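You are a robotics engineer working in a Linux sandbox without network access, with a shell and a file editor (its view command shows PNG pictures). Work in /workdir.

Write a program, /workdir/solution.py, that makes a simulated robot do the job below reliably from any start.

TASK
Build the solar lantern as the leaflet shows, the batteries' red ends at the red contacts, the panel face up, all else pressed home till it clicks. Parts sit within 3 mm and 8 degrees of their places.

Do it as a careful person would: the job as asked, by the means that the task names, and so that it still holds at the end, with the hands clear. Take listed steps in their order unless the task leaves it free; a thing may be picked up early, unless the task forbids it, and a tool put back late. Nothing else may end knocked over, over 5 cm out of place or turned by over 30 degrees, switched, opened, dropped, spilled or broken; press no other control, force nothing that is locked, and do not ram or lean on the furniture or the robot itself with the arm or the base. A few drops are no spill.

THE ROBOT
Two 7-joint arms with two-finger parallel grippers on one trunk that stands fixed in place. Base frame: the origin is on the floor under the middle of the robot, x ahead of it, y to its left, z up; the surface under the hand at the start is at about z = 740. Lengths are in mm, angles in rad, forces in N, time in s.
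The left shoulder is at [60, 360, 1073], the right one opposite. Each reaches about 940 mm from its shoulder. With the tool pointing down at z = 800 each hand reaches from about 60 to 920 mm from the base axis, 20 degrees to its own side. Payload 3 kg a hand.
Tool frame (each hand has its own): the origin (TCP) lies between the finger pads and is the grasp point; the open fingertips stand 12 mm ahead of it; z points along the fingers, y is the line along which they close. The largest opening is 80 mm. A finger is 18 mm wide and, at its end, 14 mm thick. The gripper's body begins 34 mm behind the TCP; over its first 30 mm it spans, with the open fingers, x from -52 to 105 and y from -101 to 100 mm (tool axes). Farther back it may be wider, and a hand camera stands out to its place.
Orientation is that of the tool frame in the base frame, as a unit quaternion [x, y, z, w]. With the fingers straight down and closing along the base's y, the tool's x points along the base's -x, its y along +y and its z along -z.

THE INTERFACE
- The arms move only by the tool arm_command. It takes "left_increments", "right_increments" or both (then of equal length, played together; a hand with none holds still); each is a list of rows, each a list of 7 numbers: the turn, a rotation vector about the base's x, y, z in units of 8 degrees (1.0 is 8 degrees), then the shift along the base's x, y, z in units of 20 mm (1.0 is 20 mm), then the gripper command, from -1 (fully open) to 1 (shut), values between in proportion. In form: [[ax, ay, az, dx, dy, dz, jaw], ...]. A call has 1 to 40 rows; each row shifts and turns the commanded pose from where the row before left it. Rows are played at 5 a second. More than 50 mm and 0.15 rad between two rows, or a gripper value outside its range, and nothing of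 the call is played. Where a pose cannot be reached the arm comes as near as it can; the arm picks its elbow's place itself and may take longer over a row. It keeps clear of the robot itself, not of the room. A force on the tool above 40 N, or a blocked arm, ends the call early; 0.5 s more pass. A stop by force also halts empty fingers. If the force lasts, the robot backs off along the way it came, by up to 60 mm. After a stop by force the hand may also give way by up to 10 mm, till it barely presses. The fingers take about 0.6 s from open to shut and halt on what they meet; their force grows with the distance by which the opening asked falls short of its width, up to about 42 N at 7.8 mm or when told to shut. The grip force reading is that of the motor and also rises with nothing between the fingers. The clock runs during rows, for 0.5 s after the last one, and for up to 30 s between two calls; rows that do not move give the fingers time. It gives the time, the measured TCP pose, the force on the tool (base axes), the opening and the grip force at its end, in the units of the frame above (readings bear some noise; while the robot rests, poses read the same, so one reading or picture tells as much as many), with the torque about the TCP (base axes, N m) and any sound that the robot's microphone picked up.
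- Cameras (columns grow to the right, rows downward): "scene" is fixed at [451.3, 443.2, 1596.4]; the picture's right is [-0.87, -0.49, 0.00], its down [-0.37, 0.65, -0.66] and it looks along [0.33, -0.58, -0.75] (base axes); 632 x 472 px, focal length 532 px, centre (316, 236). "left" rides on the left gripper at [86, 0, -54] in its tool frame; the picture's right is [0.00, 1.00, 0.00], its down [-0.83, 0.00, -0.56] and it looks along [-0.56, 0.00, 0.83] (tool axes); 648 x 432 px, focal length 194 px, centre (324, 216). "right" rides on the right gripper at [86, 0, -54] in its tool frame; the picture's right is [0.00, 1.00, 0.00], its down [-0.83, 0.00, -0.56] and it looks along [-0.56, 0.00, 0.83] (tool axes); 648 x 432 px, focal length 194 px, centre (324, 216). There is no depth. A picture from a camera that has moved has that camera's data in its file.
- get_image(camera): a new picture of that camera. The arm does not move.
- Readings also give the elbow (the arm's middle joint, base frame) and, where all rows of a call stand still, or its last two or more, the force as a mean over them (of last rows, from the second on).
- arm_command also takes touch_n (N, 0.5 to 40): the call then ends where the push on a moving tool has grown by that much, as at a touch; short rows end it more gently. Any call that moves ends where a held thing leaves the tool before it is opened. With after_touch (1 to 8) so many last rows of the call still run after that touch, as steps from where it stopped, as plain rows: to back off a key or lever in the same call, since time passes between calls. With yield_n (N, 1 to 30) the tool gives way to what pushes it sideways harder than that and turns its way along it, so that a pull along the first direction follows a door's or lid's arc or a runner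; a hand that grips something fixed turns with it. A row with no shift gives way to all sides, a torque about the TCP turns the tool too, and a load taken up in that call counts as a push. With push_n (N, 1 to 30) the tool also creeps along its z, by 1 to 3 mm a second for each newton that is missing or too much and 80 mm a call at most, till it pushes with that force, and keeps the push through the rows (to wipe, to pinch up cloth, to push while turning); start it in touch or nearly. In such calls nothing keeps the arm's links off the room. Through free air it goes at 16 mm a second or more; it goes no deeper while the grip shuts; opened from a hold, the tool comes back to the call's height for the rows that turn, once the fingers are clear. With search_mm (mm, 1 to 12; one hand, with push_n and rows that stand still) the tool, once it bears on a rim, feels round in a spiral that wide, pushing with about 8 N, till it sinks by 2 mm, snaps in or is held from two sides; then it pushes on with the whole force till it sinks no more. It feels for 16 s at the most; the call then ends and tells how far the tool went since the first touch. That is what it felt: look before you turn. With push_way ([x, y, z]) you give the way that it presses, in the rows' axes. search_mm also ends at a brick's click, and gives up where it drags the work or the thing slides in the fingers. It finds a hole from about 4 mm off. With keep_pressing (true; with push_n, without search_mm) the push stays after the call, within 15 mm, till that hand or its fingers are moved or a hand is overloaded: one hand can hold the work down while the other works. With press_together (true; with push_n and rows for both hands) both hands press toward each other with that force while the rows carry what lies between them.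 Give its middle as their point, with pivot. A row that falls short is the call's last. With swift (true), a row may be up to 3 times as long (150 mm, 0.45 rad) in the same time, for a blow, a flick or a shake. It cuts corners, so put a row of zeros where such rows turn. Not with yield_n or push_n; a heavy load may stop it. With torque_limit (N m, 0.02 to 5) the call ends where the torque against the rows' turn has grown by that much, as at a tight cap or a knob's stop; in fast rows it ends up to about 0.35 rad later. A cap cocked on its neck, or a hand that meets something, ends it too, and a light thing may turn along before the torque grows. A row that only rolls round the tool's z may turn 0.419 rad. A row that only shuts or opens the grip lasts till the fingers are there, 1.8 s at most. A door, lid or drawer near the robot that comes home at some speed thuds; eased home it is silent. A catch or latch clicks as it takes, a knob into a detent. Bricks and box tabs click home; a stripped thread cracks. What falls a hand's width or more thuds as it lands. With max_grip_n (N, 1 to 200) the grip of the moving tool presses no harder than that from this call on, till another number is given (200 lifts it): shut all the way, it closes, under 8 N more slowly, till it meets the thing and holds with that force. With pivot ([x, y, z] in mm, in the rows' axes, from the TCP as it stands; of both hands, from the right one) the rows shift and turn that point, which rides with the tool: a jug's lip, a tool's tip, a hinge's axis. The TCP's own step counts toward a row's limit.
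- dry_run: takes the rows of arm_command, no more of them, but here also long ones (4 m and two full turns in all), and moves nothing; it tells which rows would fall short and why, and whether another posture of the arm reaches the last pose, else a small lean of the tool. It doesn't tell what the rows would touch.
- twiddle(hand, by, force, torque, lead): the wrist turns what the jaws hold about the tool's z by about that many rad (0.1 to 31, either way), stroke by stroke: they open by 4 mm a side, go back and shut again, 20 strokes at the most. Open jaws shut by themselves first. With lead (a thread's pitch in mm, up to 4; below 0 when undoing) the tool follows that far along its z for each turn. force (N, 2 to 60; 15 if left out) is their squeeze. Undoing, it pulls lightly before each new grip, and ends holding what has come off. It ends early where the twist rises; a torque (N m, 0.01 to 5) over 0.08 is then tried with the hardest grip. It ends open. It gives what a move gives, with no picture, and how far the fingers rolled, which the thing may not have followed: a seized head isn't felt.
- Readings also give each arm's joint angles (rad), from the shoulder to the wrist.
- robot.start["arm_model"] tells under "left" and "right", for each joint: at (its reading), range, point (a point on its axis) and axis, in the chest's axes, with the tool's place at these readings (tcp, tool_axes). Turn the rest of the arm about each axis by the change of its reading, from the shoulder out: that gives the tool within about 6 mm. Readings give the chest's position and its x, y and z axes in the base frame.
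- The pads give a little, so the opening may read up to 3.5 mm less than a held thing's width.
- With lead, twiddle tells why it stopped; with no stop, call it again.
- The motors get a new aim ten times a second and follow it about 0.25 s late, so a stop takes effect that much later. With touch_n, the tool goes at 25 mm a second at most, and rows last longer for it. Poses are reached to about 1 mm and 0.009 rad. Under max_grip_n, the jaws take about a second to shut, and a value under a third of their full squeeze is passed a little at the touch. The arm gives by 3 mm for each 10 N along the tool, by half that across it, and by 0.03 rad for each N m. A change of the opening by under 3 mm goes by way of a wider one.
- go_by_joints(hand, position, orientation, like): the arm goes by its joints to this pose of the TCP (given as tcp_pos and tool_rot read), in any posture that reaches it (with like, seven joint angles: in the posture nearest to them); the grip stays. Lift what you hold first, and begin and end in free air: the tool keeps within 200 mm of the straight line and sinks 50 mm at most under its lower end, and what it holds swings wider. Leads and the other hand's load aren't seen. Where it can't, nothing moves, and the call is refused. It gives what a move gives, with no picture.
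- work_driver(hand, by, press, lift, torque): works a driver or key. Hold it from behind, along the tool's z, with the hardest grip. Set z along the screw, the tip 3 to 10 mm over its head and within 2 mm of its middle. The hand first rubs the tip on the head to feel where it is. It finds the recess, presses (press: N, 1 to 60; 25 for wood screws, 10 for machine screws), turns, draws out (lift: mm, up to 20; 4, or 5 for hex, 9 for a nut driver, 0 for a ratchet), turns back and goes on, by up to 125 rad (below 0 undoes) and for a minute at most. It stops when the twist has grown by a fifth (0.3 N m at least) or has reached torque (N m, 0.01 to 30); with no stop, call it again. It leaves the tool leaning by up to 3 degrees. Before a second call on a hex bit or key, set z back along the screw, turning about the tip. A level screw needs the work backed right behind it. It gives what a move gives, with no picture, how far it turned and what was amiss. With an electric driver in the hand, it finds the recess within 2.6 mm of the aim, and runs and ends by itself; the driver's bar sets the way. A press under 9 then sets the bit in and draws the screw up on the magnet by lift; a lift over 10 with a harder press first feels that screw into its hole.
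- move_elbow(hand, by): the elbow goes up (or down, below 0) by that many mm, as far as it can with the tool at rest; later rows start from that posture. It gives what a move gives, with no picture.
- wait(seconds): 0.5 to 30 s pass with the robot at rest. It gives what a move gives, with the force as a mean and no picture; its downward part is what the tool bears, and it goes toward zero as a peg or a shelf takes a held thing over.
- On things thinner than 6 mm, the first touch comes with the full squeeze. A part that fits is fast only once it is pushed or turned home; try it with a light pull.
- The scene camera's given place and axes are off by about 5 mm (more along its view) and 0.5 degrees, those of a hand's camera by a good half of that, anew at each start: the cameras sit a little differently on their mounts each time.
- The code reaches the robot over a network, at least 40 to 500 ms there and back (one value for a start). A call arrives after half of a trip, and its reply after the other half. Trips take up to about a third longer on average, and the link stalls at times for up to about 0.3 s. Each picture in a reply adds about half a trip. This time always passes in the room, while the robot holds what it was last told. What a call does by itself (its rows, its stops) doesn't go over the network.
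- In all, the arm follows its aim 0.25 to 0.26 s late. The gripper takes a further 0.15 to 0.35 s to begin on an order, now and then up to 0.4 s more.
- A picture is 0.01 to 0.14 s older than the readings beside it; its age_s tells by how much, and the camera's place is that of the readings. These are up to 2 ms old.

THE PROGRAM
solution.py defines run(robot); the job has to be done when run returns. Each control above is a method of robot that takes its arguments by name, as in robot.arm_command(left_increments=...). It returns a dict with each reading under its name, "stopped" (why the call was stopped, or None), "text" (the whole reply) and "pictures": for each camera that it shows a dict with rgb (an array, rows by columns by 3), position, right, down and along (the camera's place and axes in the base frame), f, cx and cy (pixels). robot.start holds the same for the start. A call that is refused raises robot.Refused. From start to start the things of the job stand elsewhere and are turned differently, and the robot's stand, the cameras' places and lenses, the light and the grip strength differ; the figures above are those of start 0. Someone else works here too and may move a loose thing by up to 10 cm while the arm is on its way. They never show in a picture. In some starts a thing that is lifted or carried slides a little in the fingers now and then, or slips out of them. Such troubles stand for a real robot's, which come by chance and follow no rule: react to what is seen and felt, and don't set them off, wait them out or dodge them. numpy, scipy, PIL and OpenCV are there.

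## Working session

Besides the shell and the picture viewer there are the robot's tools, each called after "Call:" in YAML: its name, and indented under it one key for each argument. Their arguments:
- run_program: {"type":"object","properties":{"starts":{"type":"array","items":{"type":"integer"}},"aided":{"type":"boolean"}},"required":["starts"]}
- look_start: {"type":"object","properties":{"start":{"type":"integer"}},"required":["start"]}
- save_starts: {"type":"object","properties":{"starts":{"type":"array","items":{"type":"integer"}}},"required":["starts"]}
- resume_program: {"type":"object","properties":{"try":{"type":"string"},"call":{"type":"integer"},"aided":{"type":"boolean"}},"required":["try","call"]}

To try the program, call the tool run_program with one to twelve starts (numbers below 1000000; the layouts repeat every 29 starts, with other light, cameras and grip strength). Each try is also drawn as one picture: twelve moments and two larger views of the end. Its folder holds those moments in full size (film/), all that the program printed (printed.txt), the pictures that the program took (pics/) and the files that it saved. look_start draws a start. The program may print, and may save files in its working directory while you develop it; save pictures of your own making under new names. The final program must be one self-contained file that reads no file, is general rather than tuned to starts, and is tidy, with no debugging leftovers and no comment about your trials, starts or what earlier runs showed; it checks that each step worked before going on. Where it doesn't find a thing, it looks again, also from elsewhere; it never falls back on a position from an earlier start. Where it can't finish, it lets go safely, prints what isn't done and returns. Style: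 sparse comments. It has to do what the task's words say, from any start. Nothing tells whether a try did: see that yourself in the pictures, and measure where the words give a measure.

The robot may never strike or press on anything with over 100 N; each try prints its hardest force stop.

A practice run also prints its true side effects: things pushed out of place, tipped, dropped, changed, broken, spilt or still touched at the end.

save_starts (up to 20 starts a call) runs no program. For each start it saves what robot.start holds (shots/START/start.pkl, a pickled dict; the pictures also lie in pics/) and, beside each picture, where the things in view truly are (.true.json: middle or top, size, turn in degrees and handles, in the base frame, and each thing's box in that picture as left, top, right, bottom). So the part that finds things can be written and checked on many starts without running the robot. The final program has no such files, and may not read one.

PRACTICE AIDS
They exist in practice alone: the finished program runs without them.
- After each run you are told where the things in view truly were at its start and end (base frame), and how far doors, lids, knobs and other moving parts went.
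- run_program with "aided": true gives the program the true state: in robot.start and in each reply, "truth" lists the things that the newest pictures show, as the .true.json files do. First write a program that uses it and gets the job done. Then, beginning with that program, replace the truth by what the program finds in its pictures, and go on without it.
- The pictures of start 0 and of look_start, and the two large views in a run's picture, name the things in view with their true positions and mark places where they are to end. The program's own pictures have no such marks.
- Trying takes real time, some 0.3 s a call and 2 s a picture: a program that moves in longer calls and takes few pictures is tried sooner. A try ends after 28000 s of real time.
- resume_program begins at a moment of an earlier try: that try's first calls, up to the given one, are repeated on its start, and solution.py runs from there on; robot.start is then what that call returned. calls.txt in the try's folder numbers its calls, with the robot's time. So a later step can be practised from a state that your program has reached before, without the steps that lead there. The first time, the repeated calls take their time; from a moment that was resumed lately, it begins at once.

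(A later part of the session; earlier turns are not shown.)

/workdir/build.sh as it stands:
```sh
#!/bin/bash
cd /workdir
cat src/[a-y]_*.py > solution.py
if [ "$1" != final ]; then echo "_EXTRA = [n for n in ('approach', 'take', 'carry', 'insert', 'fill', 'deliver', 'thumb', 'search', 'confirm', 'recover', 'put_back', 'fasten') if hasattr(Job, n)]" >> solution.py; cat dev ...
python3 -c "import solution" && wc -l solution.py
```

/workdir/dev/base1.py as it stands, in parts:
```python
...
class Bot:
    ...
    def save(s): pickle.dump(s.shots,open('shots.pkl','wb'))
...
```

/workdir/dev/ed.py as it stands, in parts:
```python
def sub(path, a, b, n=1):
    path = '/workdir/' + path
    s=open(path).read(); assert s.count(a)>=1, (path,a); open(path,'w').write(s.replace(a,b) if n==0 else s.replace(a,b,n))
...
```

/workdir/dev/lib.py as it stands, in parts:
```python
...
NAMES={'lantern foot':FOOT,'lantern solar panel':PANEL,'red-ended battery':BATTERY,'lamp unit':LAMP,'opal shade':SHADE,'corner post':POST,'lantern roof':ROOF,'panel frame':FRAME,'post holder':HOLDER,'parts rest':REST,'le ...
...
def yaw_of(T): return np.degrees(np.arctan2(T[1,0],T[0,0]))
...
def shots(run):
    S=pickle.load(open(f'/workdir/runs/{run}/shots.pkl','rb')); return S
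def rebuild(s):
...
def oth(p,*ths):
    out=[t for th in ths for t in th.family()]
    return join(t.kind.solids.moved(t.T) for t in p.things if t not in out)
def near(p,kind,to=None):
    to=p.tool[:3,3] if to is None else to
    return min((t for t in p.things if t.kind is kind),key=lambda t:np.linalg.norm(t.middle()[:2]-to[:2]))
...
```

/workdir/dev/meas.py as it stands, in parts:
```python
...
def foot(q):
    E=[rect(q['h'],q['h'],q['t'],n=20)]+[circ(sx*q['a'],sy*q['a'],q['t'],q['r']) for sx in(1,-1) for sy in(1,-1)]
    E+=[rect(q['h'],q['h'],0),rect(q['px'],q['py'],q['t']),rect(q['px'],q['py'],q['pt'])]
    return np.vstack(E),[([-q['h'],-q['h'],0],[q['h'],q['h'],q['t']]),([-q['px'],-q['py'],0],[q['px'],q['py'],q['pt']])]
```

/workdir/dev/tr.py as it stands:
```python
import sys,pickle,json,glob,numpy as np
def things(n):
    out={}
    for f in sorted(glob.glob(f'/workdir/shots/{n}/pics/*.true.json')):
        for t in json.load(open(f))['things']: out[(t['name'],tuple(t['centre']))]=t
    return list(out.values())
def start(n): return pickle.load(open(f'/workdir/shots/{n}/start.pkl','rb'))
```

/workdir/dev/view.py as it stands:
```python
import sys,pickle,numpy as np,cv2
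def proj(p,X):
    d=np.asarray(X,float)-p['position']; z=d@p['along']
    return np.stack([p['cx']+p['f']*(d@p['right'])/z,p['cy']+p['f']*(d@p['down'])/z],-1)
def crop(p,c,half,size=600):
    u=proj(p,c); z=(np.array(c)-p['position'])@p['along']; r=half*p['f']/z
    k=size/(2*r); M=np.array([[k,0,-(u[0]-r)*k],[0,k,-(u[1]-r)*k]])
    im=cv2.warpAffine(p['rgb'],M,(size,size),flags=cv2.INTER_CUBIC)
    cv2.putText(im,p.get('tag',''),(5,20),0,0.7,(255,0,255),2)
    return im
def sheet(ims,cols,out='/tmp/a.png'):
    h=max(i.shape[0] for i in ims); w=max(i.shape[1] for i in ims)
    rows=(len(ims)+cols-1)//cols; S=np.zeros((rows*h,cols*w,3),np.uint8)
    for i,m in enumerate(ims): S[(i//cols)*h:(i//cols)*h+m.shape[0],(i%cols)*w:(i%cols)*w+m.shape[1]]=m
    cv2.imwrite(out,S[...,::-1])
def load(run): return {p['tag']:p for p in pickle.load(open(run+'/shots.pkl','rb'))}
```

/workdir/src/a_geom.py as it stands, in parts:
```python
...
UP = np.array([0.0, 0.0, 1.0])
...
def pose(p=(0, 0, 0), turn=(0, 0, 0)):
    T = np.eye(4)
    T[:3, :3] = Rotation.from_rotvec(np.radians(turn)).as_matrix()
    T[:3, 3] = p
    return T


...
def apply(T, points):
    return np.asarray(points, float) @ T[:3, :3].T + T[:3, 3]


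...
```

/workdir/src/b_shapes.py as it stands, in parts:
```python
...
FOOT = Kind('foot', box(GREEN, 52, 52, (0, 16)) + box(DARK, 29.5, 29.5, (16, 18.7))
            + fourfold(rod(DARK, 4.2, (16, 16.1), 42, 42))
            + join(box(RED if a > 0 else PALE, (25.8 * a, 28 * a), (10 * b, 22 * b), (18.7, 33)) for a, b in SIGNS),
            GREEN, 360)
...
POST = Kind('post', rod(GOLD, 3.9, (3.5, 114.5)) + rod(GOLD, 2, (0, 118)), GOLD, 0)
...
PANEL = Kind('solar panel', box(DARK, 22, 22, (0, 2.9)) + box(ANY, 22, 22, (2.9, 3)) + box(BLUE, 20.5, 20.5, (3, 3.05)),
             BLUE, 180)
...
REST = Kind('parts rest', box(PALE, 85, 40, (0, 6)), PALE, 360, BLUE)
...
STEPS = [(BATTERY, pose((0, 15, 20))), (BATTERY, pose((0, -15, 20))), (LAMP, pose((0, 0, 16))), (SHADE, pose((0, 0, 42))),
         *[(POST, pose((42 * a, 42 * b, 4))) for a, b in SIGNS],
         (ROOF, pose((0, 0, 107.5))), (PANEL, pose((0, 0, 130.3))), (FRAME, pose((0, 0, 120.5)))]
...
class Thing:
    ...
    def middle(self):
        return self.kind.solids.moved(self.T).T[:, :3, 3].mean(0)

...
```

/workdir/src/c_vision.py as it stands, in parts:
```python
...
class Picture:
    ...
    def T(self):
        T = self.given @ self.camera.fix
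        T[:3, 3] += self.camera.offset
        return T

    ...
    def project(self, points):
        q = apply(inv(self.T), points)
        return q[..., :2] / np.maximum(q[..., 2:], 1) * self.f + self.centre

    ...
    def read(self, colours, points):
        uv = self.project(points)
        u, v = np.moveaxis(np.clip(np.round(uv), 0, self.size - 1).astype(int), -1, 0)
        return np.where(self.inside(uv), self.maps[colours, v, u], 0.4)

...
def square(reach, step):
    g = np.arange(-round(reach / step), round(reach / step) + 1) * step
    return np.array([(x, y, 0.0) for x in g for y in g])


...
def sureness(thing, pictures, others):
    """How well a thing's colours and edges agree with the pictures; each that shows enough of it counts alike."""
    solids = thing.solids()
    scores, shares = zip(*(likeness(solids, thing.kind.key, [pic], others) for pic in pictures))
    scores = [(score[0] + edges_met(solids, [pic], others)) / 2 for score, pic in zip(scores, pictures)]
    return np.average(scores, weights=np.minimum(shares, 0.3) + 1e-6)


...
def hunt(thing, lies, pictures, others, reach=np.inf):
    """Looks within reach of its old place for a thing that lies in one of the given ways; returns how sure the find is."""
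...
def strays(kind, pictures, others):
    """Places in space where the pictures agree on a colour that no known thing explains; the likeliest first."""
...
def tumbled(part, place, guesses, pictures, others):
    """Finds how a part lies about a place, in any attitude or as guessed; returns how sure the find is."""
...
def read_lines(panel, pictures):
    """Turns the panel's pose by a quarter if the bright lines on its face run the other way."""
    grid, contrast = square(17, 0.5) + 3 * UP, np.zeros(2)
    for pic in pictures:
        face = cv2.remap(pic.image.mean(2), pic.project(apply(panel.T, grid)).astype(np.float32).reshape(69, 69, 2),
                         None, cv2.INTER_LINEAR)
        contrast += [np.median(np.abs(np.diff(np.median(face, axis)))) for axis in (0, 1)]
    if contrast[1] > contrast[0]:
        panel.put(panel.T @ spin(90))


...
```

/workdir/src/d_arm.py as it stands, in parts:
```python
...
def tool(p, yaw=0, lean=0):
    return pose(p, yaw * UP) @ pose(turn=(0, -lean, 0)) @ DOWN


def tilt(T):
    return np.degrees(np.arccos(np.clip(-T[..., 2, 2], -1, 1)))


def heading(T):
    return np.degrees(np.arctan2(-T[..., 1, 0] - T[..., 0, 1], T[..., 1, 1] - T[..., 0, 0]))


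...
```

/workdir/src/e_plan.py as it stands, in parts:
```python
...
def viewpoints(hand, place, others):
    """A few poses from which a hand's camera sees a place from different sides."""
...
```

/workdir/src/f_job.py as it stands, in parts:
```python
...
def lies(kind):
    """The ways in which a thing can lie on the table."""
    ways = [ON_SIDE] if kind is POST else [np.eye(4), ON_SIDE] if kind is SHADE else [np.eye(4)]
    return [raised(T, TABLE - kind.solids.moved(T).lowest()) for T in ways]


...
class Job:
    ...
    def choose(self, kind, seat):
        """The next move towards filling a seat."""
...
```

```bash
cd /workdir && sed -n 290,560p src/f_job.py
```

```text
            if distance(before, part.T) < 6 and distance(arm.T, part.T @ plan.grasp) < 50:
                return plan
        raise Trouble(f'the {kind.name} does not stay put')

    def take(self, plan):
        arm, part = plan.arm, plan.part
        pick, plan.origin, self.astray = part.T @ plan.grasp, part.T, part
        arm.move(backed(pick, 30), step=10)
        if arm.feel(27, 4, 4, (pick - backed(pick, 1))[:3, 3]):
            raise Trouble(f'the fingers met something over the {part.kind.name}')
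        arm.move(pick, step=1.5)
        for _ in range(3):
            if abs(arm.T[2, 3] - pick[2, 3]) < 0.7:
                break
            arm.move(backed(pick, 1.5), pick, step=1.5)
        arm.jaws(0)
        if abs(arm.width - part.kind.width + 1) > 3:
            raise Trouble(f'the grip on the {part.kind.name} is {arm.width} mm wide')
        part.ride(None)
        arm.held, arm.grasp, self.astray = part, plan.grasp @ pose((inv(pick) @ arm.T)[:3, 3] * (1, 0, 1)), None
        arm.move(raised(arm.aim, 30), step=10)

    def target(self, plan):
        return plan.goal if plan.seat is None else self.foot.T @ plan.seat

    def carry(self, plan):
        """Takes the held part to well over its goal, and sees that nothing there has moved."""
        arm, part = plan.arm, plan.part
        for _ in range(4):
            goal = self.target(plan)
            self.travel(arm, raised(goal, hover(goal, self.others(part))) @ arm.grasp)
            if self.review(self.look(arm), None if plan.seat is None else self.foot) < 8:
                return
        raise Trouble('things do not stay put')

    def watch(self, plan):
        """Brings the other hand to where its camera sees the held part from the side; returns the arms that see it."""
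        arm, part, helper = plan.arm, plan.part, self.partner(plan.arm)
        drop = part.T[2, 3] - self.target(plan)[2, 3] - part.kind.entry
        hands = join(arm.solids().moved(pose(-dz * UP)).grown(15) for dz in (0, drop / 2, drop + 15))
        others = self.others() + hands + forearm(arm.T, np.array(arm.state[arm.hand + '_elbow']))
        helper.opening = 80
        for T in lookouts(helper.hand, part, arm.T, drop, self.others(part), others)[:12]:
            way = passage(helper, T, others)
            if way and helper.reaches(way):
                helper.move(*way)
                return [arm, helper]
        return [arm]

    def view_lantern(self, arms):
        """Pictures of the lantern, each camera tied to it so that its errors drop out."""
        foot, before = self.foot, self.foot.T
        pictures = [self.look(arm) for arm in arms]
        if settle(foot, pictures, self.others(foot)) < SURE:
            foot.put(before)
            raise Trouble('the lantern is not where it was')
        for pic in pictures:
            T = foot.T
            fit([foot], [pic], self.others(foot), (1, 1, 0.5, 0.01, 0.01, 0.3), radii=(2, 1.5))
            pic.given = T @ inv(foot.T) @ pic.given
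            foot.put(T)
        return pictures

    def measure(self, plan, arms):
        """Sees how the part sits in the fingers."""
        arm, part = plan.arm, plan.part
        pictures = [self.look(a) for a in arms] if plan.seat is None else self.view_lantern(arms)
        arm.check_grip()
        if in_fingers(part, arm.T, pictures, self.others(part)) > SURE:
            arm.grasp = inv(part.T) @ arm.T
        part.put(arm.T @ inv(arm.grasp))

    def lower(self, arm, seat):
        """Lowers the held part to just short of home; returns whether it got there freely.

        Clicked home in the grip, it would wrench the joints below it.
        """
        for force in (2, 2, 2.5, 2.5, 0):
            if arm.held.kind is PANEL:
                left = arm.solids().lowest() - seat[2, 3] - 0.6
            else:
                left = arm.held.T[2, 3] - seat[2, 3] - 2.6
            if left < 0.8 or force and not arm.feel(left, force, 0.7):
                return True
        return False

    def press(self, arm, seat):
        """Presses the held part home; returns whether it went in."""
        part, kind, snaps = arm.held, arm.held.kind, self.link.snaps
        arm.feel(kind.entry + 10, 3, 1.4)
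        arm.push(kind.press, 8)
        if self.link.snaps == snaps and part.T[2, 3] - seat[2, 3] < kind.entry - 3:
            arm.push(kind.press + 8, 10)
        arm.push(1, 7)
        return self.link.snaps > snaps or part.T[2, 3] - seat[2, 3] < kind.entry / 2

    def insert(self, plan, arms):
        """Brings the held part into its seat."""
        arm, part, kind = plan.arm, plan.part, plan.part.kind
        for nudge in ((0, 0), (0, 0), (1.2, 0), (-1.2, 0), (0, 1.2), (0, -1.2)):
            arm.move(raised(self.target(plan), kind.entry + 9) @ arm.grasp, step=18)
            self.measure(plan, arms)
            seat, snaps = self.target(plan), self.link.snaps
            arm.move(seat @ pose((*nudge, kind.entry + 4)) @ arm.grasp, step=3)
            entered = self.lower(arm, seat) if kind.gentle or kind is PANEL else self.press(arm, seat)
            part.clicked = self.link.snaps > snaps
            if part.clicked:
                return
            arm.check_grip()
            if entered:
                return
            arm.move(raised(arm.aim, 10), step=5)
        raise Trouble(f'the {kind.name} does not go in')

    def let_go(self, arm):
        part, arm.held = arm.held, None
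        arm.jaws(min(80, part.kind.width + part.kind.narrow))
        arm.move(raised(arm.aim, HOVER), step=16)

    def confirm(self, plan, arms):
        """Whether the part that was let go is seen in its seat."""
        part = plan.part
        pictures = self.view_lantern(arms)
        part.put(self.target(plan))
        fit([part], pictures, self.others(part), (2, 2, 2, 3, 3, 3), radii=(5, 3, 2, 1.5), leeway=1)
        sure = max(sureness(part, [pic], self.others(part)) for pic in pictures)
        return sure > SURE and part.misfit(self.target(plan)) < 5

    def book(self, part, step, T):
        """Counts a part as in its seat."""
        self.steps, self.astray = [other for other in self.steps if other is not step], None
        part.put(T)
        part.ride(self.foot)

    def deliver(self, plan):
        """Takes the held part to its goal."""
        arm, part = plan.arm, plan.part
        self.carry(plan)
        arms = self.watch(plan)
        self.measure(plan, arms)
        if plan.seat is None:
            arm.move(raised(plan.goal, 8) @ arm.grasp, step=12)
            arm.feel(14, 2.5, 1.2)
            part.put(plan.goal)
            self.let_go(arm)
            return
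        self.insert(plan, arms)
        self.astray = part
        self.let_go(arm)
        if not part.clicked and not self.confirm(plan, arms):
            raise Trouble(f'the {part.kind.name} is not seen in its seat')
        self.book(part, self.steps[0], self.target(plan))

    def put_back(self, plan):
        """Returns the held part to where it was taken from."""
        arm, part = plan.arm, plan.part
        self.travel(arm, raised(plan.origin, hover(plan.origin, self.others(part))) @ arm.grasp)
        arm.move(raised(plan.origin, 30) @ arm.grasp, step=12)
        arm.feel(36, 2.5, 1.4)
        self.astray = part
        self.let_go(arm)

    def recover(self, plan):
        """Gets the hands clear after a mishap, and finds a part that has gone astray."""
        arm, part = plan.arm, plan.part
        if arm.held and arm.lost():
            arm.held, self.astray = None, part
        if not arm.held:
            arm.jaws(min(80, max(arm.width, part.kind.width + part.kind.narrow)))
        arm.move(raised(arm.aim, max(20, CRUISE - arm.aim[2, 3])), step=16)
        if not self.astray:
            return
        steps = list(itertools.takewhile(lambda step: step[0] is part.kind, self.steps))
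        self.retrieve(part, [plan.origin] + [self.foot.T @ seat for _, seat in steps])
        self.astray = None
        for step, yaw in itertools.product(steps, (0, 90) if part.kind is PANEL else (0,)):
            for T in alike(part.kind, self.foot.T @ step[1] @ spin(yaw)):
                if part.misfit(raised(T, np.clip(part.T[2, 3] - T[2, 3], 0, part.kind.entry - 4))) < 3.5:
                    return self.book(part, step, T)

    # ---- pressing home

    def unlatched(self):
        """How many of the seated parts have not clicked, or have popped loose again."""
        return sum(t.kind.press > 0 for t in self.foot.load) - self.link.snaps + self.link.pops

    def thumb(self, part, force):
        """Presses on a seated part with the fingertips, if a hand can get at it."""
        for arm, opening, T, way in thumbings(self.arms, part, self.others(part))[:6]:
            near = shifted(T, -8 * way)
            far = near @ pose((0, 0, -45))
            self.park(self.partner(arm))
            arm.opening = opening
            route = passage(arm, far, self.others() + self.partner(arm).solids())
            if route and arm.reaches(route + [near, T]):
                arm.move(*route)
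                arm.move(near, step=12)
                snaps = self.link.snaps
                if arm.feel(16, 2, 0.6, way) and self.link.snaps == snaps:
                    arm.coax(force, way)
                if not part.clicked and self.link.snaps == snaps:
                    arm.push(part.kind.press + 8, 10)
                    arm.push(1, 7)
                part.clicked |= self.link.snaps > snaps
                arm.move(shifted(arm.aim, -8 * way), far, step=8)
                return

    def fasten(self):
        """Presses on the seated parts till every joint has been heard to close; the lamp's pops most readily."""
        parts = [t for t in self.foot.load[::-1] if t.kind.press]
        lamp = [t for t in parts if t.kind is LAMP]
        order = ([t for t in parts if not t.clicked] + lamp + [t for t in parts if t.kind.gentle] + lamp
                 + [t for t in parts if t.kind is POST])
        for force, part in itertools.product((3.5, 5, 7), order):
            if self.unlatched() > 0:
                self.thumb(part, force if part.clicked else 8)
        if self.unlatched() > 0:
            print(f'Not done: a click is missing after the {self.foot.load[-1].kind.name}')
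        self.link.snaps += self.unlatched()

    # ---- the whole

    def fill(self):
        """Fills the next seat of the lantern, whatever goes wrong on the way."""
        count, trouble, failures = len(self.steps), None, 0
        for _ in range(12):
            try:
                if trouble and self.plan:
                    self.recover(self.plan)
                trouble = None
                if len(self.steps) < count:
                    return self.fasten()
                if self.plan and self.plan.arm.held and failures >= 2:
                    self.put_back(self.plan)
                    self.recover(self.plan)
                if not (self.plan and self.plan.arm.held):
                    self.plan, failures = self.approach(*self.steps[0]), 0
                    self.take(self.plan)
                self.deliver(self.plan)
            except Trouble as mishap:
                print(f'{mishap}; trying again')
                trouble, failures = mishap, failures + 1
                if failures > 4:
                    break
        raise Trouble(trouble or 'too many tries')

    def withdraw(self):
        """Sets down what is still held and takes the hands clear."""
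        for arm in sorted(self.arms, key=lambda arm: arm.held is not None):
            for move in (self.put_back, None, None) if arm.held else (None, None):
                try:
                    if move:
                        move(self.plan)
                    elif arm.held:
                        arm.feel(arm.solids().lowest() - TABLE, 2.5, 4)
                        self.let_go(arm)
                    else:
                        self.park(arm)
                except Trouble as trouble:
                    print(trouble)


def run(robot):
    job = Job(robot)
    try:
        job.survey()
        while job.steps:
            job.fill()
    except Trouble as trouble:
        print(f'Not done: {", ".join(kind.name for kind, _ in job.steps) or "pressing home"} ({trouble})')
    job.withdraw()
```

```bash
cd /workdir && cat dev/debug.py dev/x_pull.py dev/x_drop.py dev/lib.py dev/ed.py dev/sm.py dev/pl.sh; ls runs | tail -12; ls shots | head -50
```

```text
# ======== practice-only wrapper
import pickle, time, traceback
np.set_printoptions(suppress=True, precision=1, linewidth=220)
_NAMES = {'lantern foot': FOOT, 'lantern solar panel': PANEL, 'red-ended battery': BATTERY, 'lamp unit': LAMP, 'opal shade': SHADE, 'corner post': POST, 'lantern roof': ROOF, 'panel frame': FRAME, 'post holder': HOLDER, 'parts rest': REST}
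_MID = {FOOT: 16.5, PANEL: 1.5, BATTERY: 7, LAMP: 34, SHADE: 36, POST: 59, ROOF: 13.5, FRAME: 8.5, HOLDER: 12.5, REST: 7.5}
_shots, _dbg = [], {'tag': '', 'truth': None, 'job': None, 't0': time.time()}
def _yaw(T): return np.degrees(np.arctan2(T[1, 0], T[0, 0]))
def _log(*a): print(f"[{_dbg['job'].link.state['time']:.0f}|{time.time() - _dbg['t0']:.0f}]", *a, flush=True)
def _err(th):
    c = apply(th.T, (0, 0, _MID.get(th.kind, 0))); s = f"{th.kind.name} at {c} yaw {_yaw(th.T):.1f} tilt {np.degrees(np.arccos(min(1, th.T[2, 2]))):.1f}"
    tt = [t for t in _dbg['truth'] or [] if _NAMES.get(t['name']) is th.kind]
    if tt:
        t = min(tt, key=lambda t: np.linalg.norm(c - t['centre'])); per = th.kind.period or 1e-6
        s += f" ERR {c - t['centre']} yaw {(_yaw(th.T) - t['yaw'] + per / 2) % per - per / 2:.1f} truetilt {t['tilt']}"
    return s
def _wrap(cls, name, after=None, tag=True):
    f = getattr(cls, name) if cls else globals()[name]
    def g(*a, **k):
        old = _dbg['tag']
        if tag: _dbg['tag'] = name
        try: r = f(*a, **k)
        except Trouble as e:
            if not getattr(e, 'said', 0): _log('TROUBLE in', name, e); e.said = 1
            raise
        finally: _dbg['tag'] = old
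        if after: after(r, *a, **k)
        return r
    setattr(cls, name, g) if cls else globals().__setitem__(name, g)
class _Spy:
    def __init__(s, r): s._r = r; s.n = 0
    def __getattr__(s, k):
        v = getattr(s._r, k)
        if k in ('start', 'Refused'): return v
        def g(**kw):
            rep = v(**kw); s.n += 1
            if k == 'get_image':
                _dbg['truth'] = rep.get('truth'); _dbg['shot'] = dict(rep['pictures'][kw['camera']])
            if k == 'dry_run' and 'fall short' in rep['text']: _log('dry', rep['text'][:200])
            if k == 'arm_command':
                h = [x for x in HANDS if x + '_increments' in kw][0]; o = {a: b for a, b in kw.items() if 'incr' not in a and a != 'push_way'}
                if o or rep.get('heard') or rep['stopped']:
                    _log(f"   #{s.n} {h[0]} {o} at {rep[h + '_tcp_pos']} F {rep[h + '_wrist_force']} w {rep[h + '_grip_width']} {rep.get('heard') or ''} {(rep['stopped'] or '').replace('the force on the tool changed by as much as was asked', 'touch')[:70 if 'as much as' not in (rep['stopped'] or '') else 38]}")
            return rep
        return g
def _looked(pic, job, arm):
    s = _dbg['shot']; s.update(tag=f"{len(_shots)}_{_dbg['tag']}", cam=arm.hand, truth=_dbg['truth'], fix=arm.camera.fix.copy(), offset=arm.camera.offset.copy(), tint=arm.camera.tint,
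        state={k: v for k, v in job.link.state.items() if k not in ('pictures', 'text', 'truth', 'arm_model')}, call=job.link.robot.n,
        things=[(t.kind.name, t.T.copy(), job.things.index(t.carrier) if t.carrier else None, any(a.held is t for a in job.arms)) for t in job.things])
    s['rgb'] = cv2.imencode('.png', s['rgb'])[1]; _shots.append(s)
_wrap(Job, 'look', _looked, tag=False)
def _surveyed(r, job):
    for a in job.arms: _log('fix', a.hand, a.camera.fix[:3, 3], turn_between(np.eye(4), a.camera.fix) * 10, a.camera.offset)
    for t in job.things:
        if not t.carrier: _log('  ', _err(t))
_wrap(Job, 'survey', _surveyed)
_wrap(Job, 'choose', lambda r, job, *a: _log(f"PLAN {r.part.kind.name} {r.arm.hand} last={r.seat is not None} cost {r.cost:.1f} lean {tilt(r.part.T @ r.grasp):.0f} to {r.goal[:3, 3]} call {job.link.robot.n}"))
_wrap(Job, 'locate', lambda r, job, th, *a: th.carrier or _log(f"  pic {len(_shots) - 1} sure {_dbg.get('sure', 0):.2f}", _err(th)), tag=False)
_wrap(None, 'settle', lambda r, *a, **k: _dbg.__setitem__('sure', r), tag=False)
_wrap(None, 'hunt', lambda r, th, *a, **k: _dbg['tag'] != 'survey' and _log(f'  hunt {r:.2f}', _err(th)), tag=False)
_wrap(None, 'tumbled', lambda r, th, place, *a, **k: _log(f'  tumbled {r:.2f} pic {len(_shots) - 1} from {place}', _err(th)), tag=False)
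_wrap(Job, 'retrieve', lambda r, job, th, *a: _log('  RETRIEVED', _err(th)))
_wrap(Arm, 'unfold', lambda r, arm, T: _log('  UNFOLD', arm.hand, arm.state[arm.hand + '_joint angles']), tag=False)
_wrap(None, 'in_fingers', lambda r, *a, **k: _dbg.__setitem__('held', r), tag=False)
_wrap(Job, 'measure', lambda r, job, plan, *a, **k: (arm := plan.arm, _log(f"  pic {len(_shots) - 1} foot {_dbg.get('sure', 0):.2f}", _err(job.foot)[5:]), _log(f"     held {_dbg['held']:.2f} w {arm.width} slid {(inv(arm.grasp) @ _dbg['grasp'])[:3, 3]} {turn_between(np.eye(4), inv(arm.grasp) @ _dbg['grasp'])}", _err(arm.held))), tag=False)
_wrap(Job, 'take', lambda r, job, plan: _dbg.__setitem__('grasp', plan.arm.grasp), tag=False)
_wrap(Job, 'watch', lambda r, job, plan: _log('  watch', [(h.T[:3, 3], round(heading(h.T)), round(tilt(h.T))) for h in r[1:]], 'worker', round(heading(plan.arm.T))), tag=False)
_wrap(None, 'sureness', lambda r, *a, **k: _dbg.__setitem__('ness', r), tag=False)
_wrap(Job, 'confirm', lambda r, job, plan, arms: _log(f"  CONFIRM {r} clicked False sure {_dbg['ness']:.2f} misfit {plan.part.misfit(job.target(plan)):.1f}", _err(plan.part)), tag=False)
_wrap(Job, 'fill', lambda r, job: _log(f'FILLED {job.foot.load[-1].kind.name} snaps {job.link.snaps} pops {job.link.pops}'), tag=False)
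_th = Job.thumb
def _th2(job, part, force): _log('THUMB', part.kind.name, force); _th(job, part, force)
Job.thumb = _th2
for _n in _EXTRA: _wrap(Job, _n)
_run, _init = run, Job.__init__
def _init2(job, robot): _dbg['job'] = job; _init(job, robot)
Job.__init__ = _init2
def run(robot):
    try: _run(_Spy(robot))
    except Exception: traceback.print_exc(file=__import__('sys').stdout)
    finally:
        pickle.dump(_shots, open('shots.pkl', 'wb')); _log('END pictures', len(_shots), 'calls', _dbg['job'].link.robot.n); print(' ' * 3000 + '.')


_wd = Job.withdraw
def _wd2(job):
    """lift the finished lantern by its frame"""
    try:
        fr = [t for t in job.foot.load if t.kind is FRAME]
        if fr:
            fr = fr[0]; plan = job.plan; arm = plan.arm
            _log('PULLTEST'); arm.opening = 72
            job.travel(arm, raised(fr.T @ plan.grasp, 60)); arm.move(fr.T @ plan.grasp, step=8); arm.jaws(0)
            arm.move(raised(arm.aim, 6), step=1); job.look(arm)
            _log('PULL', job.link.robot.wait(seconds=1)[arm.hand + '_wrist_force'], [(t['name'][-5:], t['centre'][2]) for t in _dbg['truth'] if abs(t['centre'][0] - job.foot.T[0, 3]) + abs(t['centre'][1] - job.foot.T[1, 3]) < 100])
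            arm.feel(8, 2, 0.6); arm.jaws(72); arm.move(raised(arm.aim, 60), step=10)
    except Trouble as e: print(e)
    _wd(job)
Job.withdraw = _wd2


import random as _rnd
_drop = {'left': None, 'rng': None}
_tk = Job.take
def _tk2(job, plan):
    _tk(job, plan)
    if _drop['left'] is None:
        _drop['rng'] = g = _rnd.Random(int(job.foot.T[0, 3]) // 4 + _SEED); _drop['left'] = list(_WHAT)
    if plan.seat is not None and plan.part.kind in _drop['left']:
        _drop['left'].remove(plan.part.kind); arm = plan.arm; goal = job.target(plan)
        way = passage(arm, raised(goal, hover(goal, job.others(plan.part))) @ arm.grasp, job.others(plan.part) + job.partner(arm).solids().grown(10))
        poses = arm.route(way, 42); k = _drop['rng'].randint(len(poses) // 4, len(poses) - 1)
        if k > 2: arm.play(poses[:k - 2])
        arm.opening = plan.part.kind.width + 10
        arm.play(poses[max(k - 2, 0):k + 3]); _log('DEVDROP', plan.part.kind.name, k, len(poses), arm.T[:3, 3]); arm.jaws(0)
        arm.check_grip()
Job.take = _tk2
import sys,time; sys.path.insert(0,'/workdir/dev')
import glob
for f in sorted(glob.glob('/workdir/src/[a-y]_*.py')): exec(compile(open(f).read(),f,'exec'))
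from view import sheet,crop
from tr import *
np.set_printoptions(suppress=True,precision=2,linewidth=200)
NAMES={'lantern foot':FOOT,'lantern solar panel':PANEL,'red-ended battery':BATTERY,'lamp unit':LAMP,'opal shade':SHADE,'corner post':POST,'lantern roof':ROOF,'panel frame':FRAME,'post holder':HOLDER,'parts rest':REST,'leaflet':LEAFLET}
def tool_of(s,h):
    T=pose(s[h+'_tcp_pos']); T[:3,:3]=Rotation.from_quat(s[h+'_tool_rot']).as_matrix(); return T
def picture(cam,shot,s,h):
    p=Picture(cam,shot,np.array(s[h+'_tcp_pos']),join(gripper(s[k+'_grip_width']).moved(tool_of(s,k)) for k in HANDS)[np.arange(18)!=(7 if h=='left' else 16)]); p.rgb=shot['rgb']; return p
def yaw_of(T): return np.degrees(np.arctan2(T[1,0],T[0,0]))
def draw(pic,things,others=NOTHING,c=None,half=None,size=500,k=2,tag=''):
    if c is None: o=np.zeros(2); im=cv2.resize(pic.rgb,None,fx=k,fy=k,interpolation=cv2.INTER_CUBIC); sh=.5
    else:
        u=pic.project(np.array(c)[None])[0]; r=half*pic.f/apply(inv(pic.T),c)[2]; k=size/2/r; o=u-r; sh=0
        im=cv2.warpAffine(pic.rgb,np.array([[k,0,-o[0]*k],[0,k,-o[1]*k]]),(size,size),flags=cv2.INTER_CUBIC)
    for t in things:
        P,uv,n,_=clear_edges(t.solids(),pic,others+join(x.solids() for x in things if x is not t))
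        for q in (uv+sh-o)*k-sh: cv2.circle(im,(int(q[0]*16),int(q[1]*16)),16,(255,0,255),-1,cv2.LINE_AA,4)
    cv2.putText(im,tag,(5,20),0,0.6,(255,0,255),2)
    return im
KINDS={k.name:k for k in NAMES.values()}
def shots(run):
    S=pickle.load(open(f'/workdir/runs/{run}/shots.pkl','rb')); return S
def rebuild(s):
    s=dict(s); s['rgb']=cv2.imdecode(s['rgb'],cv2.IMREAD_UNCHANGED)
    cam=Camera(); cam.tint=s['tint']; p=picture(cam,s,s['state'],s['cam']); cam.fix=s['fix'].copy(); cam.offset=s['offset'].copy(); cam.count=50
    p.robot=gripper(s['state'][s['cam']+'_grip_width']).moved(tool_of(s['state'],s['cam']))[:-2]+join(gripper(s['state'][k+'_grip_width']).moved(tool_of(s['state'],k)) for k in HANDS if k!=s['cam'])
    p.tag=s['tag']; p.truth=s['truth']; p.tool=tool_of(s['state'],s['cam']); p.state=s['state']
    p.things=[Thing(KINDS[n],T.copy()) for n,T,c,h in s['things']]; p.held=None
    for t,(n,T,c,h) in zip(p.things,s['things']):
        if c is not None: t.ride(p.things[c])
        if h: p.held=t
    return p
def oth(p,*ths):
    out=[t for th in ths for t in th.family()]
    return join(t.kind.solids.moved(t.T) for t in p.things if t not in out)
def near(p,kind,to=None):
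    to=p.tool[:3,3] if to is None else to
    return min((t for t in p.things if t.kind is kind),key=lambda t:np.linalg.norm(t.middle()[:2]-to[:2]))
def dims(make,par,groups,free_pose=(1,1,0,0,0,1),radii=(4,3,2,1.5,1.5,1.5),quiet=False):
    """groups: list of [T, [(pic,others),...], free_pose?]; fits par and each T."""
    keys=list(par); par=dict(par)
    for radius in radii:
        S0=make(par); dS=[make({**par,k:par[k]+.01}) for k in keys]; rows=[]; offs=[]; n=len(keys)+6*len(groups)
        for gi,g in enumerate(groups):
            T=g[0]
            for pic,others in g[1]:
                W=S0.moved(T); P,uv,N,_=clear_edges(W,pic,others)
                if not len(P): continue
                q=np.einsum('mji,mnj->mni',W.T[:,:3,:3],P[None]-W.T[:,None,:3,3])/W.half[:,None]
                aq=np.abs(q); srt=np.sort(aq,2)
                rad=np.hypot(q[...,0],q[...,1])
                e=np.where(W.rod[:,None],np.abs(rad-1)+np.maximum(aq[...,2]-1,0)*5,np.abs(srt[...,2]-1)+np.abs(srt[...,1]-1))
                own=e.argmin(0); qq=q[own,np.arange(len(P))]
                off,st=find_edges(pic,uv,N,radius)
                c=apply(inv(pic.T),P); gg=np.c_[N,-(N*c[:,:2]).sum(1)/c[:,2]]*pic.f/c[:,2:]; way=gg@pic.T[:3,:3].T
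                J=np.zeros((len(P),n))
                for k,S in enumerate(dS):
                    M=S.moved(T); P2=np.einsum('nij,nj->ni',M.T[own,:3,:3],qq*M.half[own])+M.T[own,:3,3]
                    J[:,k]=((P2-P)/.01*way).sum(1)
                J[:,len(keys)+6*gi:len(keys)+6*gi+6]=np.c_[way,np.radians(np.cross(P-T[:3,3],way))]*np.array(g[2] if len(g)>2 else free_pose)
                rows.append(J[st>6]); offs.append(off[st>6])
        J=np.vstack(rows); off=np.concatenate(offs); x=np.zeros(n)
        for sc in (radius,radius/2,radius/3,radius/4,radius/4):
            Wt=J.T/(1+((off-J@x)/sc)**2); H=Wt@J+np.eye(n)*.5; x=np.linalg.solve(H,Wt@off)
        for k,key in enumerate(keys): par[key]+=x[k]
        for gi,g in enumerate(groups):
            d=x[len(keys)+6*gi:][:6]; g[0]=shifted(turned(g[0],d[3:],g[0][:3,3]),d[:3])
    sd=np.sqrt(np.diag(np.linalg.inv(H)))*.4
    print('med',np.median(abs(off-J@x)).round(2),len(off),' '.join(f'{k}={par[k]:.2f}±{s:.2f}' for k,s in zip(keys,sd)))
    if not quiet:
        for g in groups: print('   ',g[0][:3,3],round(yaw_of(g[0]),1))
    return par
def sub(path, a, b, n=1):
    path = '/workdir/' + path
    s=open(path).read(); assert s.count(a)>=1, (path,a); open(path,'w').write(s.replace(a,b) if n==0 else s.replace(a,b,n))
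def cut(path, start, end, new):
    path = '/workdir/' + path
    s=open(path).read(); i=s.index(start); j=len(s) if end is None else s.index(end,i+1); open(path,'w').write(s[:i]+new+s[j:])
A,B,C,D,P,J=('src/'+n+'.py' for n in ('a_geom','b_shapes','c_vision','d_arm','e_plan','f_job'))
import sys,re,glob
import numpy as np
def nums(s): return [float(x) for x in re.findall(r'-?\d+\.?\d*',s)]
for d in sorted(glob.glob(f'/workdir/runs/{sys.argv[1]}*')):
    out=[]
    for l in open(d+'/printed.txt'):
        l=re.sub(r' +',' ',l.rstrip()); snd=''.join({'snap':'*','pop':'p','thud':'T'}[w] for w in re.findall(r'\b(snap|pop|thud)\b',l))
        if 'PLAN' in l:
            m=re.search(r'\[(\d+)\|.*PLAN (\w+ ?\w*?) (left|right) last=(\w+) cost (\S+) lean (\d+).*call (\d+)',l)
            nm={'solar panel':'PV','panel frame':'FR'}.get(m[2],m[2][:2].upper())
            out.append(f"\n  #{m[7]} {nm} {m[3][0]}{'' if m[4]=='True' else ' RELAY'} {m[6]}°" if len(sys.argv)>2 else f" |{nm}{m[3][0]}{'' if m[4]=='True' else 'R'}")
        elif ' held ' in l and ' slid [' in l:
            sl=nums(re.search(r'slid (.*?)\] [a-z]',l)[1]); e=re.search(r'ERR \[(.*?)\]',l); su=float(re.search(r'held (\S+)',l)[1])
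            if su<0.58: out.append(f' s{su}')
            if max(abs(sl[0]),abs(sl[2]))>3.5 or abs(sl[4])>4: 
                t=f" slid({sl[0]:.0f},{sl[2]:.0f},{sl[4]:.0f}°)"
                if t not in out[-2:]: out.append(t)
            if e and np.abs(nums(e[1])).max()>2.2: out.append(' E('+','.join(f'{x:.0f}' for x in nums(e[1]))+')')
        elif 'watch []' in l: out.append(' NOWATCH')
        elif 'left the' in l or 'held thing' in l: out.append(' {DROP '+re.search(r'#\d+',l)[0]+snd+'}')
        elif "'touch_n': 4}" in l and 'touch;' not in l and not snd: pass
        elif 'touch_n' in l: out.append(('t' if out and out[-1][-1] in 't*pP' else ' t')+snd)
        elif 'push_n' in l:
            if "'push_n': 1," not in l or snd: out.append('P'+snd)
        elif re.search(r' #\d+ ',l) and (snd or 'stopped' in l): out.append(' {'+re.search(r'#\d+',l)[0]+snd+(' STOP' if 'stopped' in l else '')+'}')
        elif 'THUMB' in l: out.append(' ['+l.split('THUMB ')[1][:5]+']')
        elif 'CONFIRM' in l:
            m=re.search(r'CONFIRM (\w+) clicked (\w+) sure (\S+) misfit (\S+)',l); out.append(f" C({m[1][0]},{m[3]},{m[4]})")
        elif 'TROUBLE' in l: out.append(' !'+l[l.index('TROUBLE')+11:][:50]+'!')
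        elif ' hunt ' in l:
            m=re.search(r'hunt (\S+) (\w+ ?\w?)',l); out.append(f' h({m[2]} {m[1]})')
        elif 'tumbled' in l: out.append(' tu'+re.search(r'tumbled (\S+)',l)[1])
        elif 'RETRIEVED' in l: out.append(' FOUND('+re.sub(r'.*? tilt (\S+)(?: ERR)?',r'\1',l)[:50]+')')
        elif 'UNFOLD' in l: out.append(' U')
        elif 'PULL ' in l: out.append(' PULL '+re.search(r'PULL (\[.*?\])',l)[1]+str(re.findall(r"foot', (\d+)",l)))
        elif 'Error' in l or l.startswith('Not done') or 'Refused' in l: out.append(' '+l[:150])
        elif 'END' in l: out.append(' END '+l.split(']')[0][1:])
    s=re.sub(r't{3,}',lambda m:f't{len(m[0])}',''.join(out))
    print(d.split('/')[-1],s[:1500])
#!/bin/bash
# pl.sh run : the log without tracebacks
grep -v -E '^  (File|  )|^ *\.?$|^Traceback' /workdir/runs/$1/printed.txt | sed -e 's/ truetilt 0$//' -e 's/ tilt 0.0 / /' -e "s/, 'yield_n': 2//" -e 's/stopped in row [0-9]* ([a-z]* hand): //' -e 's/  */ /g' | cut -c1-${2:-170}
021_start9
022_start9
023_start9
024_start9
025_start9
026_start9
027_start1
027_start11
027_start12
027_start13
027_start2
027_start7
0
1
10
11
12
13
14
15
16
17
18
19
2
20
21
22
23
24
25
26
27
28
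3
4
5
6
7
8
9
```

```bash
cd /workdir && export OMP_NUM_THREADS=1 && cat > /tmp/t1.py <<'E'
exec(open('/workdir/dev/lib.py').read())
def test(run, idx, kind):
    S=shots(run); P=[rebuild(S[i]) for i in idx]; p=P[-1]
    print([q.tag for q in P],[q.tool[:3,3] for q in P])
    tr=[t for q in P for t in q.truth if NAMES.get(t['name']) is kind]
    print([(t['centre'],t['yaw'],t['tilt']) for t in tr[-4:]])
    cands=[t for t in p.things if t.kind is kind]
    print([(t.middle(), t.carrier.kind.name if t.carrier else None) for t in cands])
    part=[t for t in cands if not t.carrier][0]
    others=oth(p,part)
    t0=time.time(); pl=strays(kind,P,others); print('strays',pl,time.time()-t0)
    for place in pl[:1]:
        t0=time.time(); s=tumbled(part,place,[],P,others); print('tumbled',s,part.middle(),yaw_of(part.T),part.T[:3,2],time.time()-t0)
        t0=time.time(); s=hunt(part,lies(kind),P,others,40); print('hunt',s,sureness(part,P,others),part.middle(),yaw_of(part.T),part.T[:3,2],time.time()-t0)
        if kind is PANEL: read_lines(part,P); print(yaw_of(part.T))
test('027_start12',[75,76,77],PANEL)
test('027_start1',[50,51,52],POST)
E
python3 /tmp/t1.py
```

```text
['75_recover', '76_approach', '77_approach'] [array([688. , -81.3, 998.2]), array([634.7,  12.1, 900.9]), array([635.6,  10.9, 790.7])]
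[([636.0, 11.0, 741.0], -102.0, 0), ([636.0, 11.0, 741.0], -102.0, 0), ([636.0, 11.0, 741.0], -102.0, 0)]
[(array([635.87,  11.01, 742.48]), None)]
strays [array([633.87,   2.43, 756.95]), array([632.26, -23.86, 811.43])] 0.26569509506225586
tumbled 0.7648326982314793 [635.54  10.03 744.43] 78.24678057477027 [-0.   -0.04  1.  ] 10.727816581726074
hunt 0.8125912047377083 0.7814357758343246 [635.74  10.79 742.48] 78.06417976006557 [-0. -0.  1.] 0.8585379123687744
168.0641797603609
['50_recover', '51_approach', '52_approach'] [array([ 815.4, -256.1,  924.1]), array([ 834.4, -292.3,  918.9]), array([ 834.2, -291.3,  919.2])]
[([821.0, -258.0, 804.0], -47.0, 7), ([834.0, -291.0, 804.0], -61.0, 0), ([853.0, -326.0, 804.0], -61.0, 0), ([873.0, -362.0, 804.0], -61.0, 0)]
[(array([ 872.5 , -361.77,  804.  ]), 'post holder'), (array([ 853.28, -326.69,  804.  ]), 'post holder'), (array([ 834.06, -291.61,  804.  ]), 'post holder'), (array([1040.78, -182.86,  743.9 ]), None)]
strays [array([ 969.37, -188.3 ,  776.03]), array([ 843.41, -248.88,  819.23]), array([ 906.35, -218.88,  800.96])] 0.2898743152618408
tumbled 0.6837081071022785 [1002.36 -184.43  777.94] 174.77065948329502 [-0.82 -0.03  0.57] 3.715871810913086
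hunt 0 0.7214928992793991 [1002.36 -184.43  777.94] 174.77065948329502 [-0.82 -0.03  0.57] 1.153951644897461
```

```bash
cd /workdir && export OMP_NUM_THREADS=1 && cat > /tmp/t2.py <<'E'
exec(open('/workdir/dev/lib.py').read())
S=shots('027_start12'); ims=[]
for i in (75,76,77):
    p=rebuild(S[i]); T=pose((635.74,10.79,741),(0,0,78))
    grid=square(24,0.25)+3*UP; n=int(np.sqrt(len(grid)))
    face=cv2.remap(p.rgb,p.project(apply(T,grid)).astype(np.float32).reshape(n,n,2),None,cv2.INTER_CUBIC)
    ims.append(cv2.resize(face,(400,400)))
    grid=square(17,.5)+3*UP
    face = cv2.remap(p.image.mean(2), p.project(apply(T, grid)).astype(np.float32).reshape(69, 69, 2),None, cv2.INTER_LINEAR)
    print([np.median(np.abs(np.diff(np.median(face, axis)))) for axis in (0, 1)], [np.std(np.diff(np.median(face, axis))) for axis in (0, 1)])
for run in ('027_start11','027_start12','027_start2'):
  S=shots(run)
  for s in S:
    p=rebuild(s) if 'approach' in s['tag'] else None
    if p:
        t=near(p,PANEL)
        if t.carrier and t.carrier.kind is REST and np.linalg.norm(t.middle()-p.tool[:3,3])<50:
            T=t.T; grid=square(24,0.25)+3*UP; n=int(np.sqrt(len(grid)))
            ims.append(cv2.resize(cv2.remap(p.rgb,p.project(apply(T,grid)).astype(np.float32).reshape(n,n,2),None,cv2.INTER_CUBIC),(400,400)))
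            grid=square(17,.5)+3*UP
            face = cv2.remap(p.image.mean(2), p.project(apply(T, grid)).astype(np.float32).reshape(69, 69, 2),None, cv2.INTER_LINEAR)
            print(run,yaw_of(T),[t['yaw'] for t in p.truth if 'solar' in t['name']],[np.median(np.abs(np.diff(np.median(face, axis)))) for axis in (0, 1)], [np.std(np.diff(np.median(face, axis))) for axis in (0, 1)])
ims=[cv2.convertScaleAbs(i,alpha=1.6) for i in ims]
from PIL import Image
while len(ims)%3: ims.append(0*ims[0])
Image.fromarray(np.vstack([np.hstack(ims[i:i+3]) for i in range(0,len(ims),3)])).save('/tmp/a.png')
E
python3 /tmp/t2.py
```

```text
[np.float32(0.37606812), np.float32(2.588482)] [np.float32(0.84450895), np.float32(2.710307)]
[np.float32(0.3930111), np.float32(4.2001286)] [np.float32(0.6724733), np.float32(6.029057)]
[np.float32(1.1916542), np.float32(4.0934296)] [np.float32(1.945861), np.float32(10.7464)]
027_start11 -90.29246417273819 [-90.0] [np.float32(0.8038616), np.float32(2.4847622)] [np.float32(1.1041359), np.float32(5.0194883)]
027_start12 -98.13991915227723 [-99.0] [np.float32(1.8894558), np.float32(3.4322853)] [np.float32(2.4030101), np.float32(7.7742705)]
027_start2 -80.9650165462388 [-80.0] [np.float32(0.55298615), np.float32(3.422245)] [np.float32(0.8131966), np.float32(6.584554)]
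```

View /tmp/a.png

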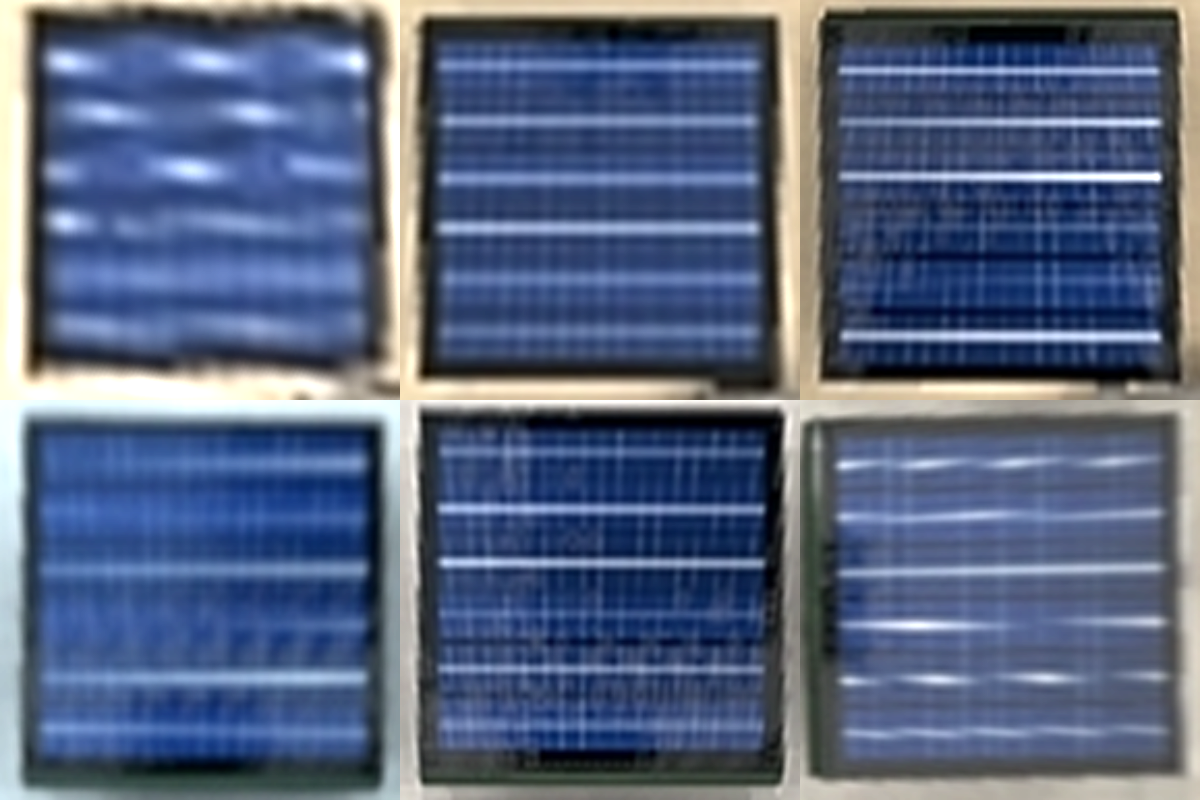

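```bash
cd /workdir && export OMP_NUM_THREADS=1 && cat > /tmp/t3.py <<'E'
exec(open('/workdir/dev/ed.py').read())
try: sub(C,"if contrast[1] > contrast[0]:","if contrast[0] > contrast[1]:")
except AssertionError: pass
exec(open('/workdir/dev/lib.py').read())
class R:
    class Refused(Exception): pass
    def __init__(s,st): s.start=st
    def dry_run(s,**k): return {'text':'ok'}
def mkjob(p):
    job=Job(R(p.state)); job.things=p.things; job.foot=next(t for t in p.things if t.kind is FOOT); job.park=lambda arm:None
    return job
for run in ('027_start11','027_start12'):
    S=shots(run); last=None
    for s in S:
        if 'approach' not in s['tag']: continue
        p=rebuild(s); job=mkjob(p); n=len(job.foot.load)
        if n==last: continue
        last=n; t0=time.time(); 
        try:
            pl=job.choose(*STEPS[n]); print(run,n,pl.part.kind.name,pl.arm.hand,round(pl.cost,1),pl.opening,round(tilt(pl.origin@pl.grasp)),round(time.time()-t0,1),'s')
        except Trouble as e: print(run,n,e,time.time()-t0)
        if n in (4,):
            for place in ([800,-280,760],[870,-400,760],[750,-80,760],[880,200,760],[600,0,760],[950,-100,760]):
                t0=time.time(); V=viewpoints('right' if place[1]<-50 else 'left',np.array(place,float),job.others()); print(place,[(T[:3,3].round().tolist(),round(heading(T)),round(tilt(T))) for T in V],round(time.time()-t0,1))
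E
python3 /tmp/t3.py
```

```text
027_start11 0 battery right 3.3 30 0 0.1 s
027_start11 1 battery left 4.2 30 5 0.1 s
027_start11 2 lamp unit left 3.2 38 10 0.1 s
027_start11 3 shade left 11.9 70 25 0.0 s
027_start11 4 post right 2.6 22 0 0.9 s
[800, -280, 760] [([769.0, -164.0, 890.0], -75, 0), ([742.0, -296.0, 890.0], 15, 0), ([769.0, -396.0, 890.0], 75, 0), ([800.0, -280.0, 925.0], 120, 0)] 0.2
[870, -400, 760] [([870.0, -400.0, 925.0], -75, 20), ([870.0, -400.0, 890.0], -30, 20), ([818.0, -430.0, 890.0], 30, 20), ([840.0, -452.0, 890.0], 60, 20)] 0.1
[750, -80, 760] [([734.0, -22.0, 925.0], -75, 20), ([634.0, -111.0, 890.0], 15, 0), ([766.0, -138.0, 890.0], 105, 0), ([750.0, -80.0, 925.0], -150, 0)] 0.2
[880, 200, 760] [([864.0, 258.0, 890.0], -75, 20), ([828.0, 230.0, 890.0], -30, 20), ([880.0, 200.0, 890.0], -15, 20), ([838.0, 158.0, 890.0], 45, 20)] 0.1
[600, 0, 760] [([600.0, 0.0, 890.0], -165, 0), ([584.0, 58.0, 890.0], -75, 20), ([600.0, 0.0, 890.0], 15, 20), ([570.0, -52.0, 890.0], 60, 20)] 0.2
[950, -100, 760] [([846.0, -40.0, 970.0], -30, 40), ([892.0, -116.0, 925.0], 15, 40), ([846.0, -160.0, 890.0], 30, 20), ([890.0, -204.0, 970.0], 60, 40)] 0.1
027_start11 5 post right 2.5 22 0 0.8 s
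027_start11 6 post right 3.1 22 5 0.3 s
027_start11 7 post right 3.0 22 5 0.2 s
027_start11 8 roof right 2.5 60 0 0.3 s
027_start11 9 solar panel right 2.0 60 0 0.1 s
027_start11 10 panel frame right 1.8 72 0 0.0 s
027_start12 0 battery right 3.3 30 0 0.1 s
027_start12 1 battery right 4.9 30 5 0.0 s
027_start12 2 lamp unit left 6.9 38 15 0.1 s
027_start12 3 shade left 6.4 70 15 0.0 s
027_start12 4 post right 2.1 22 0 1.0 s
[800, -280, 760] [([800.0, -220.0, 925.0], -90, 20), ([748.0, -250.0, 890.0], -30, 0), ([696.0, -340.0, 890.0], 30, 0), ([800.0, -280.0, 925.0], 120, 0)] 0.2
[870, -400, 760] [([854.0, -342.0, 925.0], -75, 20), ([870.0, -400.0, 925.0], -15, 20), ([754.0, -431.0, 890.0], 15, 0), ([854.0, -458.0, 890.0], 75, 20)] 0.1
[750, -80, 760] [([720.0, -28.0, 925.0], -60, 0), ([692.0, -64.0, 925.0], -15, 20), ([781.0, -196.0, 890.0], 105, 0), ([750.0, -80.0, 925.0], 135, 0)] 0.2
[880, 200, 760] [([864.0, 258.0, 890.0], -75, 20), ([828.0, 230.0, 890.0], -30, 20), ([880.0, 200.0, 890.0], -15, 20), ([838.0, 158.0, 890.0], 45, 20)] 0.1
[600, 0, 760] [([642.0, -42.0, 890.0], 135, 0), ([600.0, 0.0, 890.0], -165, 0), ([584.0, 58.0, 890.0], -75, 20), ([600.0, 0.0, 890.0], 15, 20)] 0.1
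[950, -100, 760] [([846.0, -40.0, 970.0], -30, 40), ([892.0, -116.0, 925.0], 15, 40), ([846.0, -160.0, 890.0], 30, 20), ([890.0, -204.0, 970.0], 60, 40)] 0.1
027_start12 5 post right 2.1 22 0 0.7 s
027_start12 6 post right 2.9 22 5 0.4 s
027_start12 7 post right 4.1 22 10 0.2 s
027_start12 8 roof right 2.5 60 0 0.1 s
027_start12 9 solar panel right 1.6 60 0 0.0 s
027_start12 10 panel frame right 1.8 72 0 0.0 s
```

```bash
cd /workdir && ./build.sh dev/x_pull.py
```

```text
1705 solution.py
```

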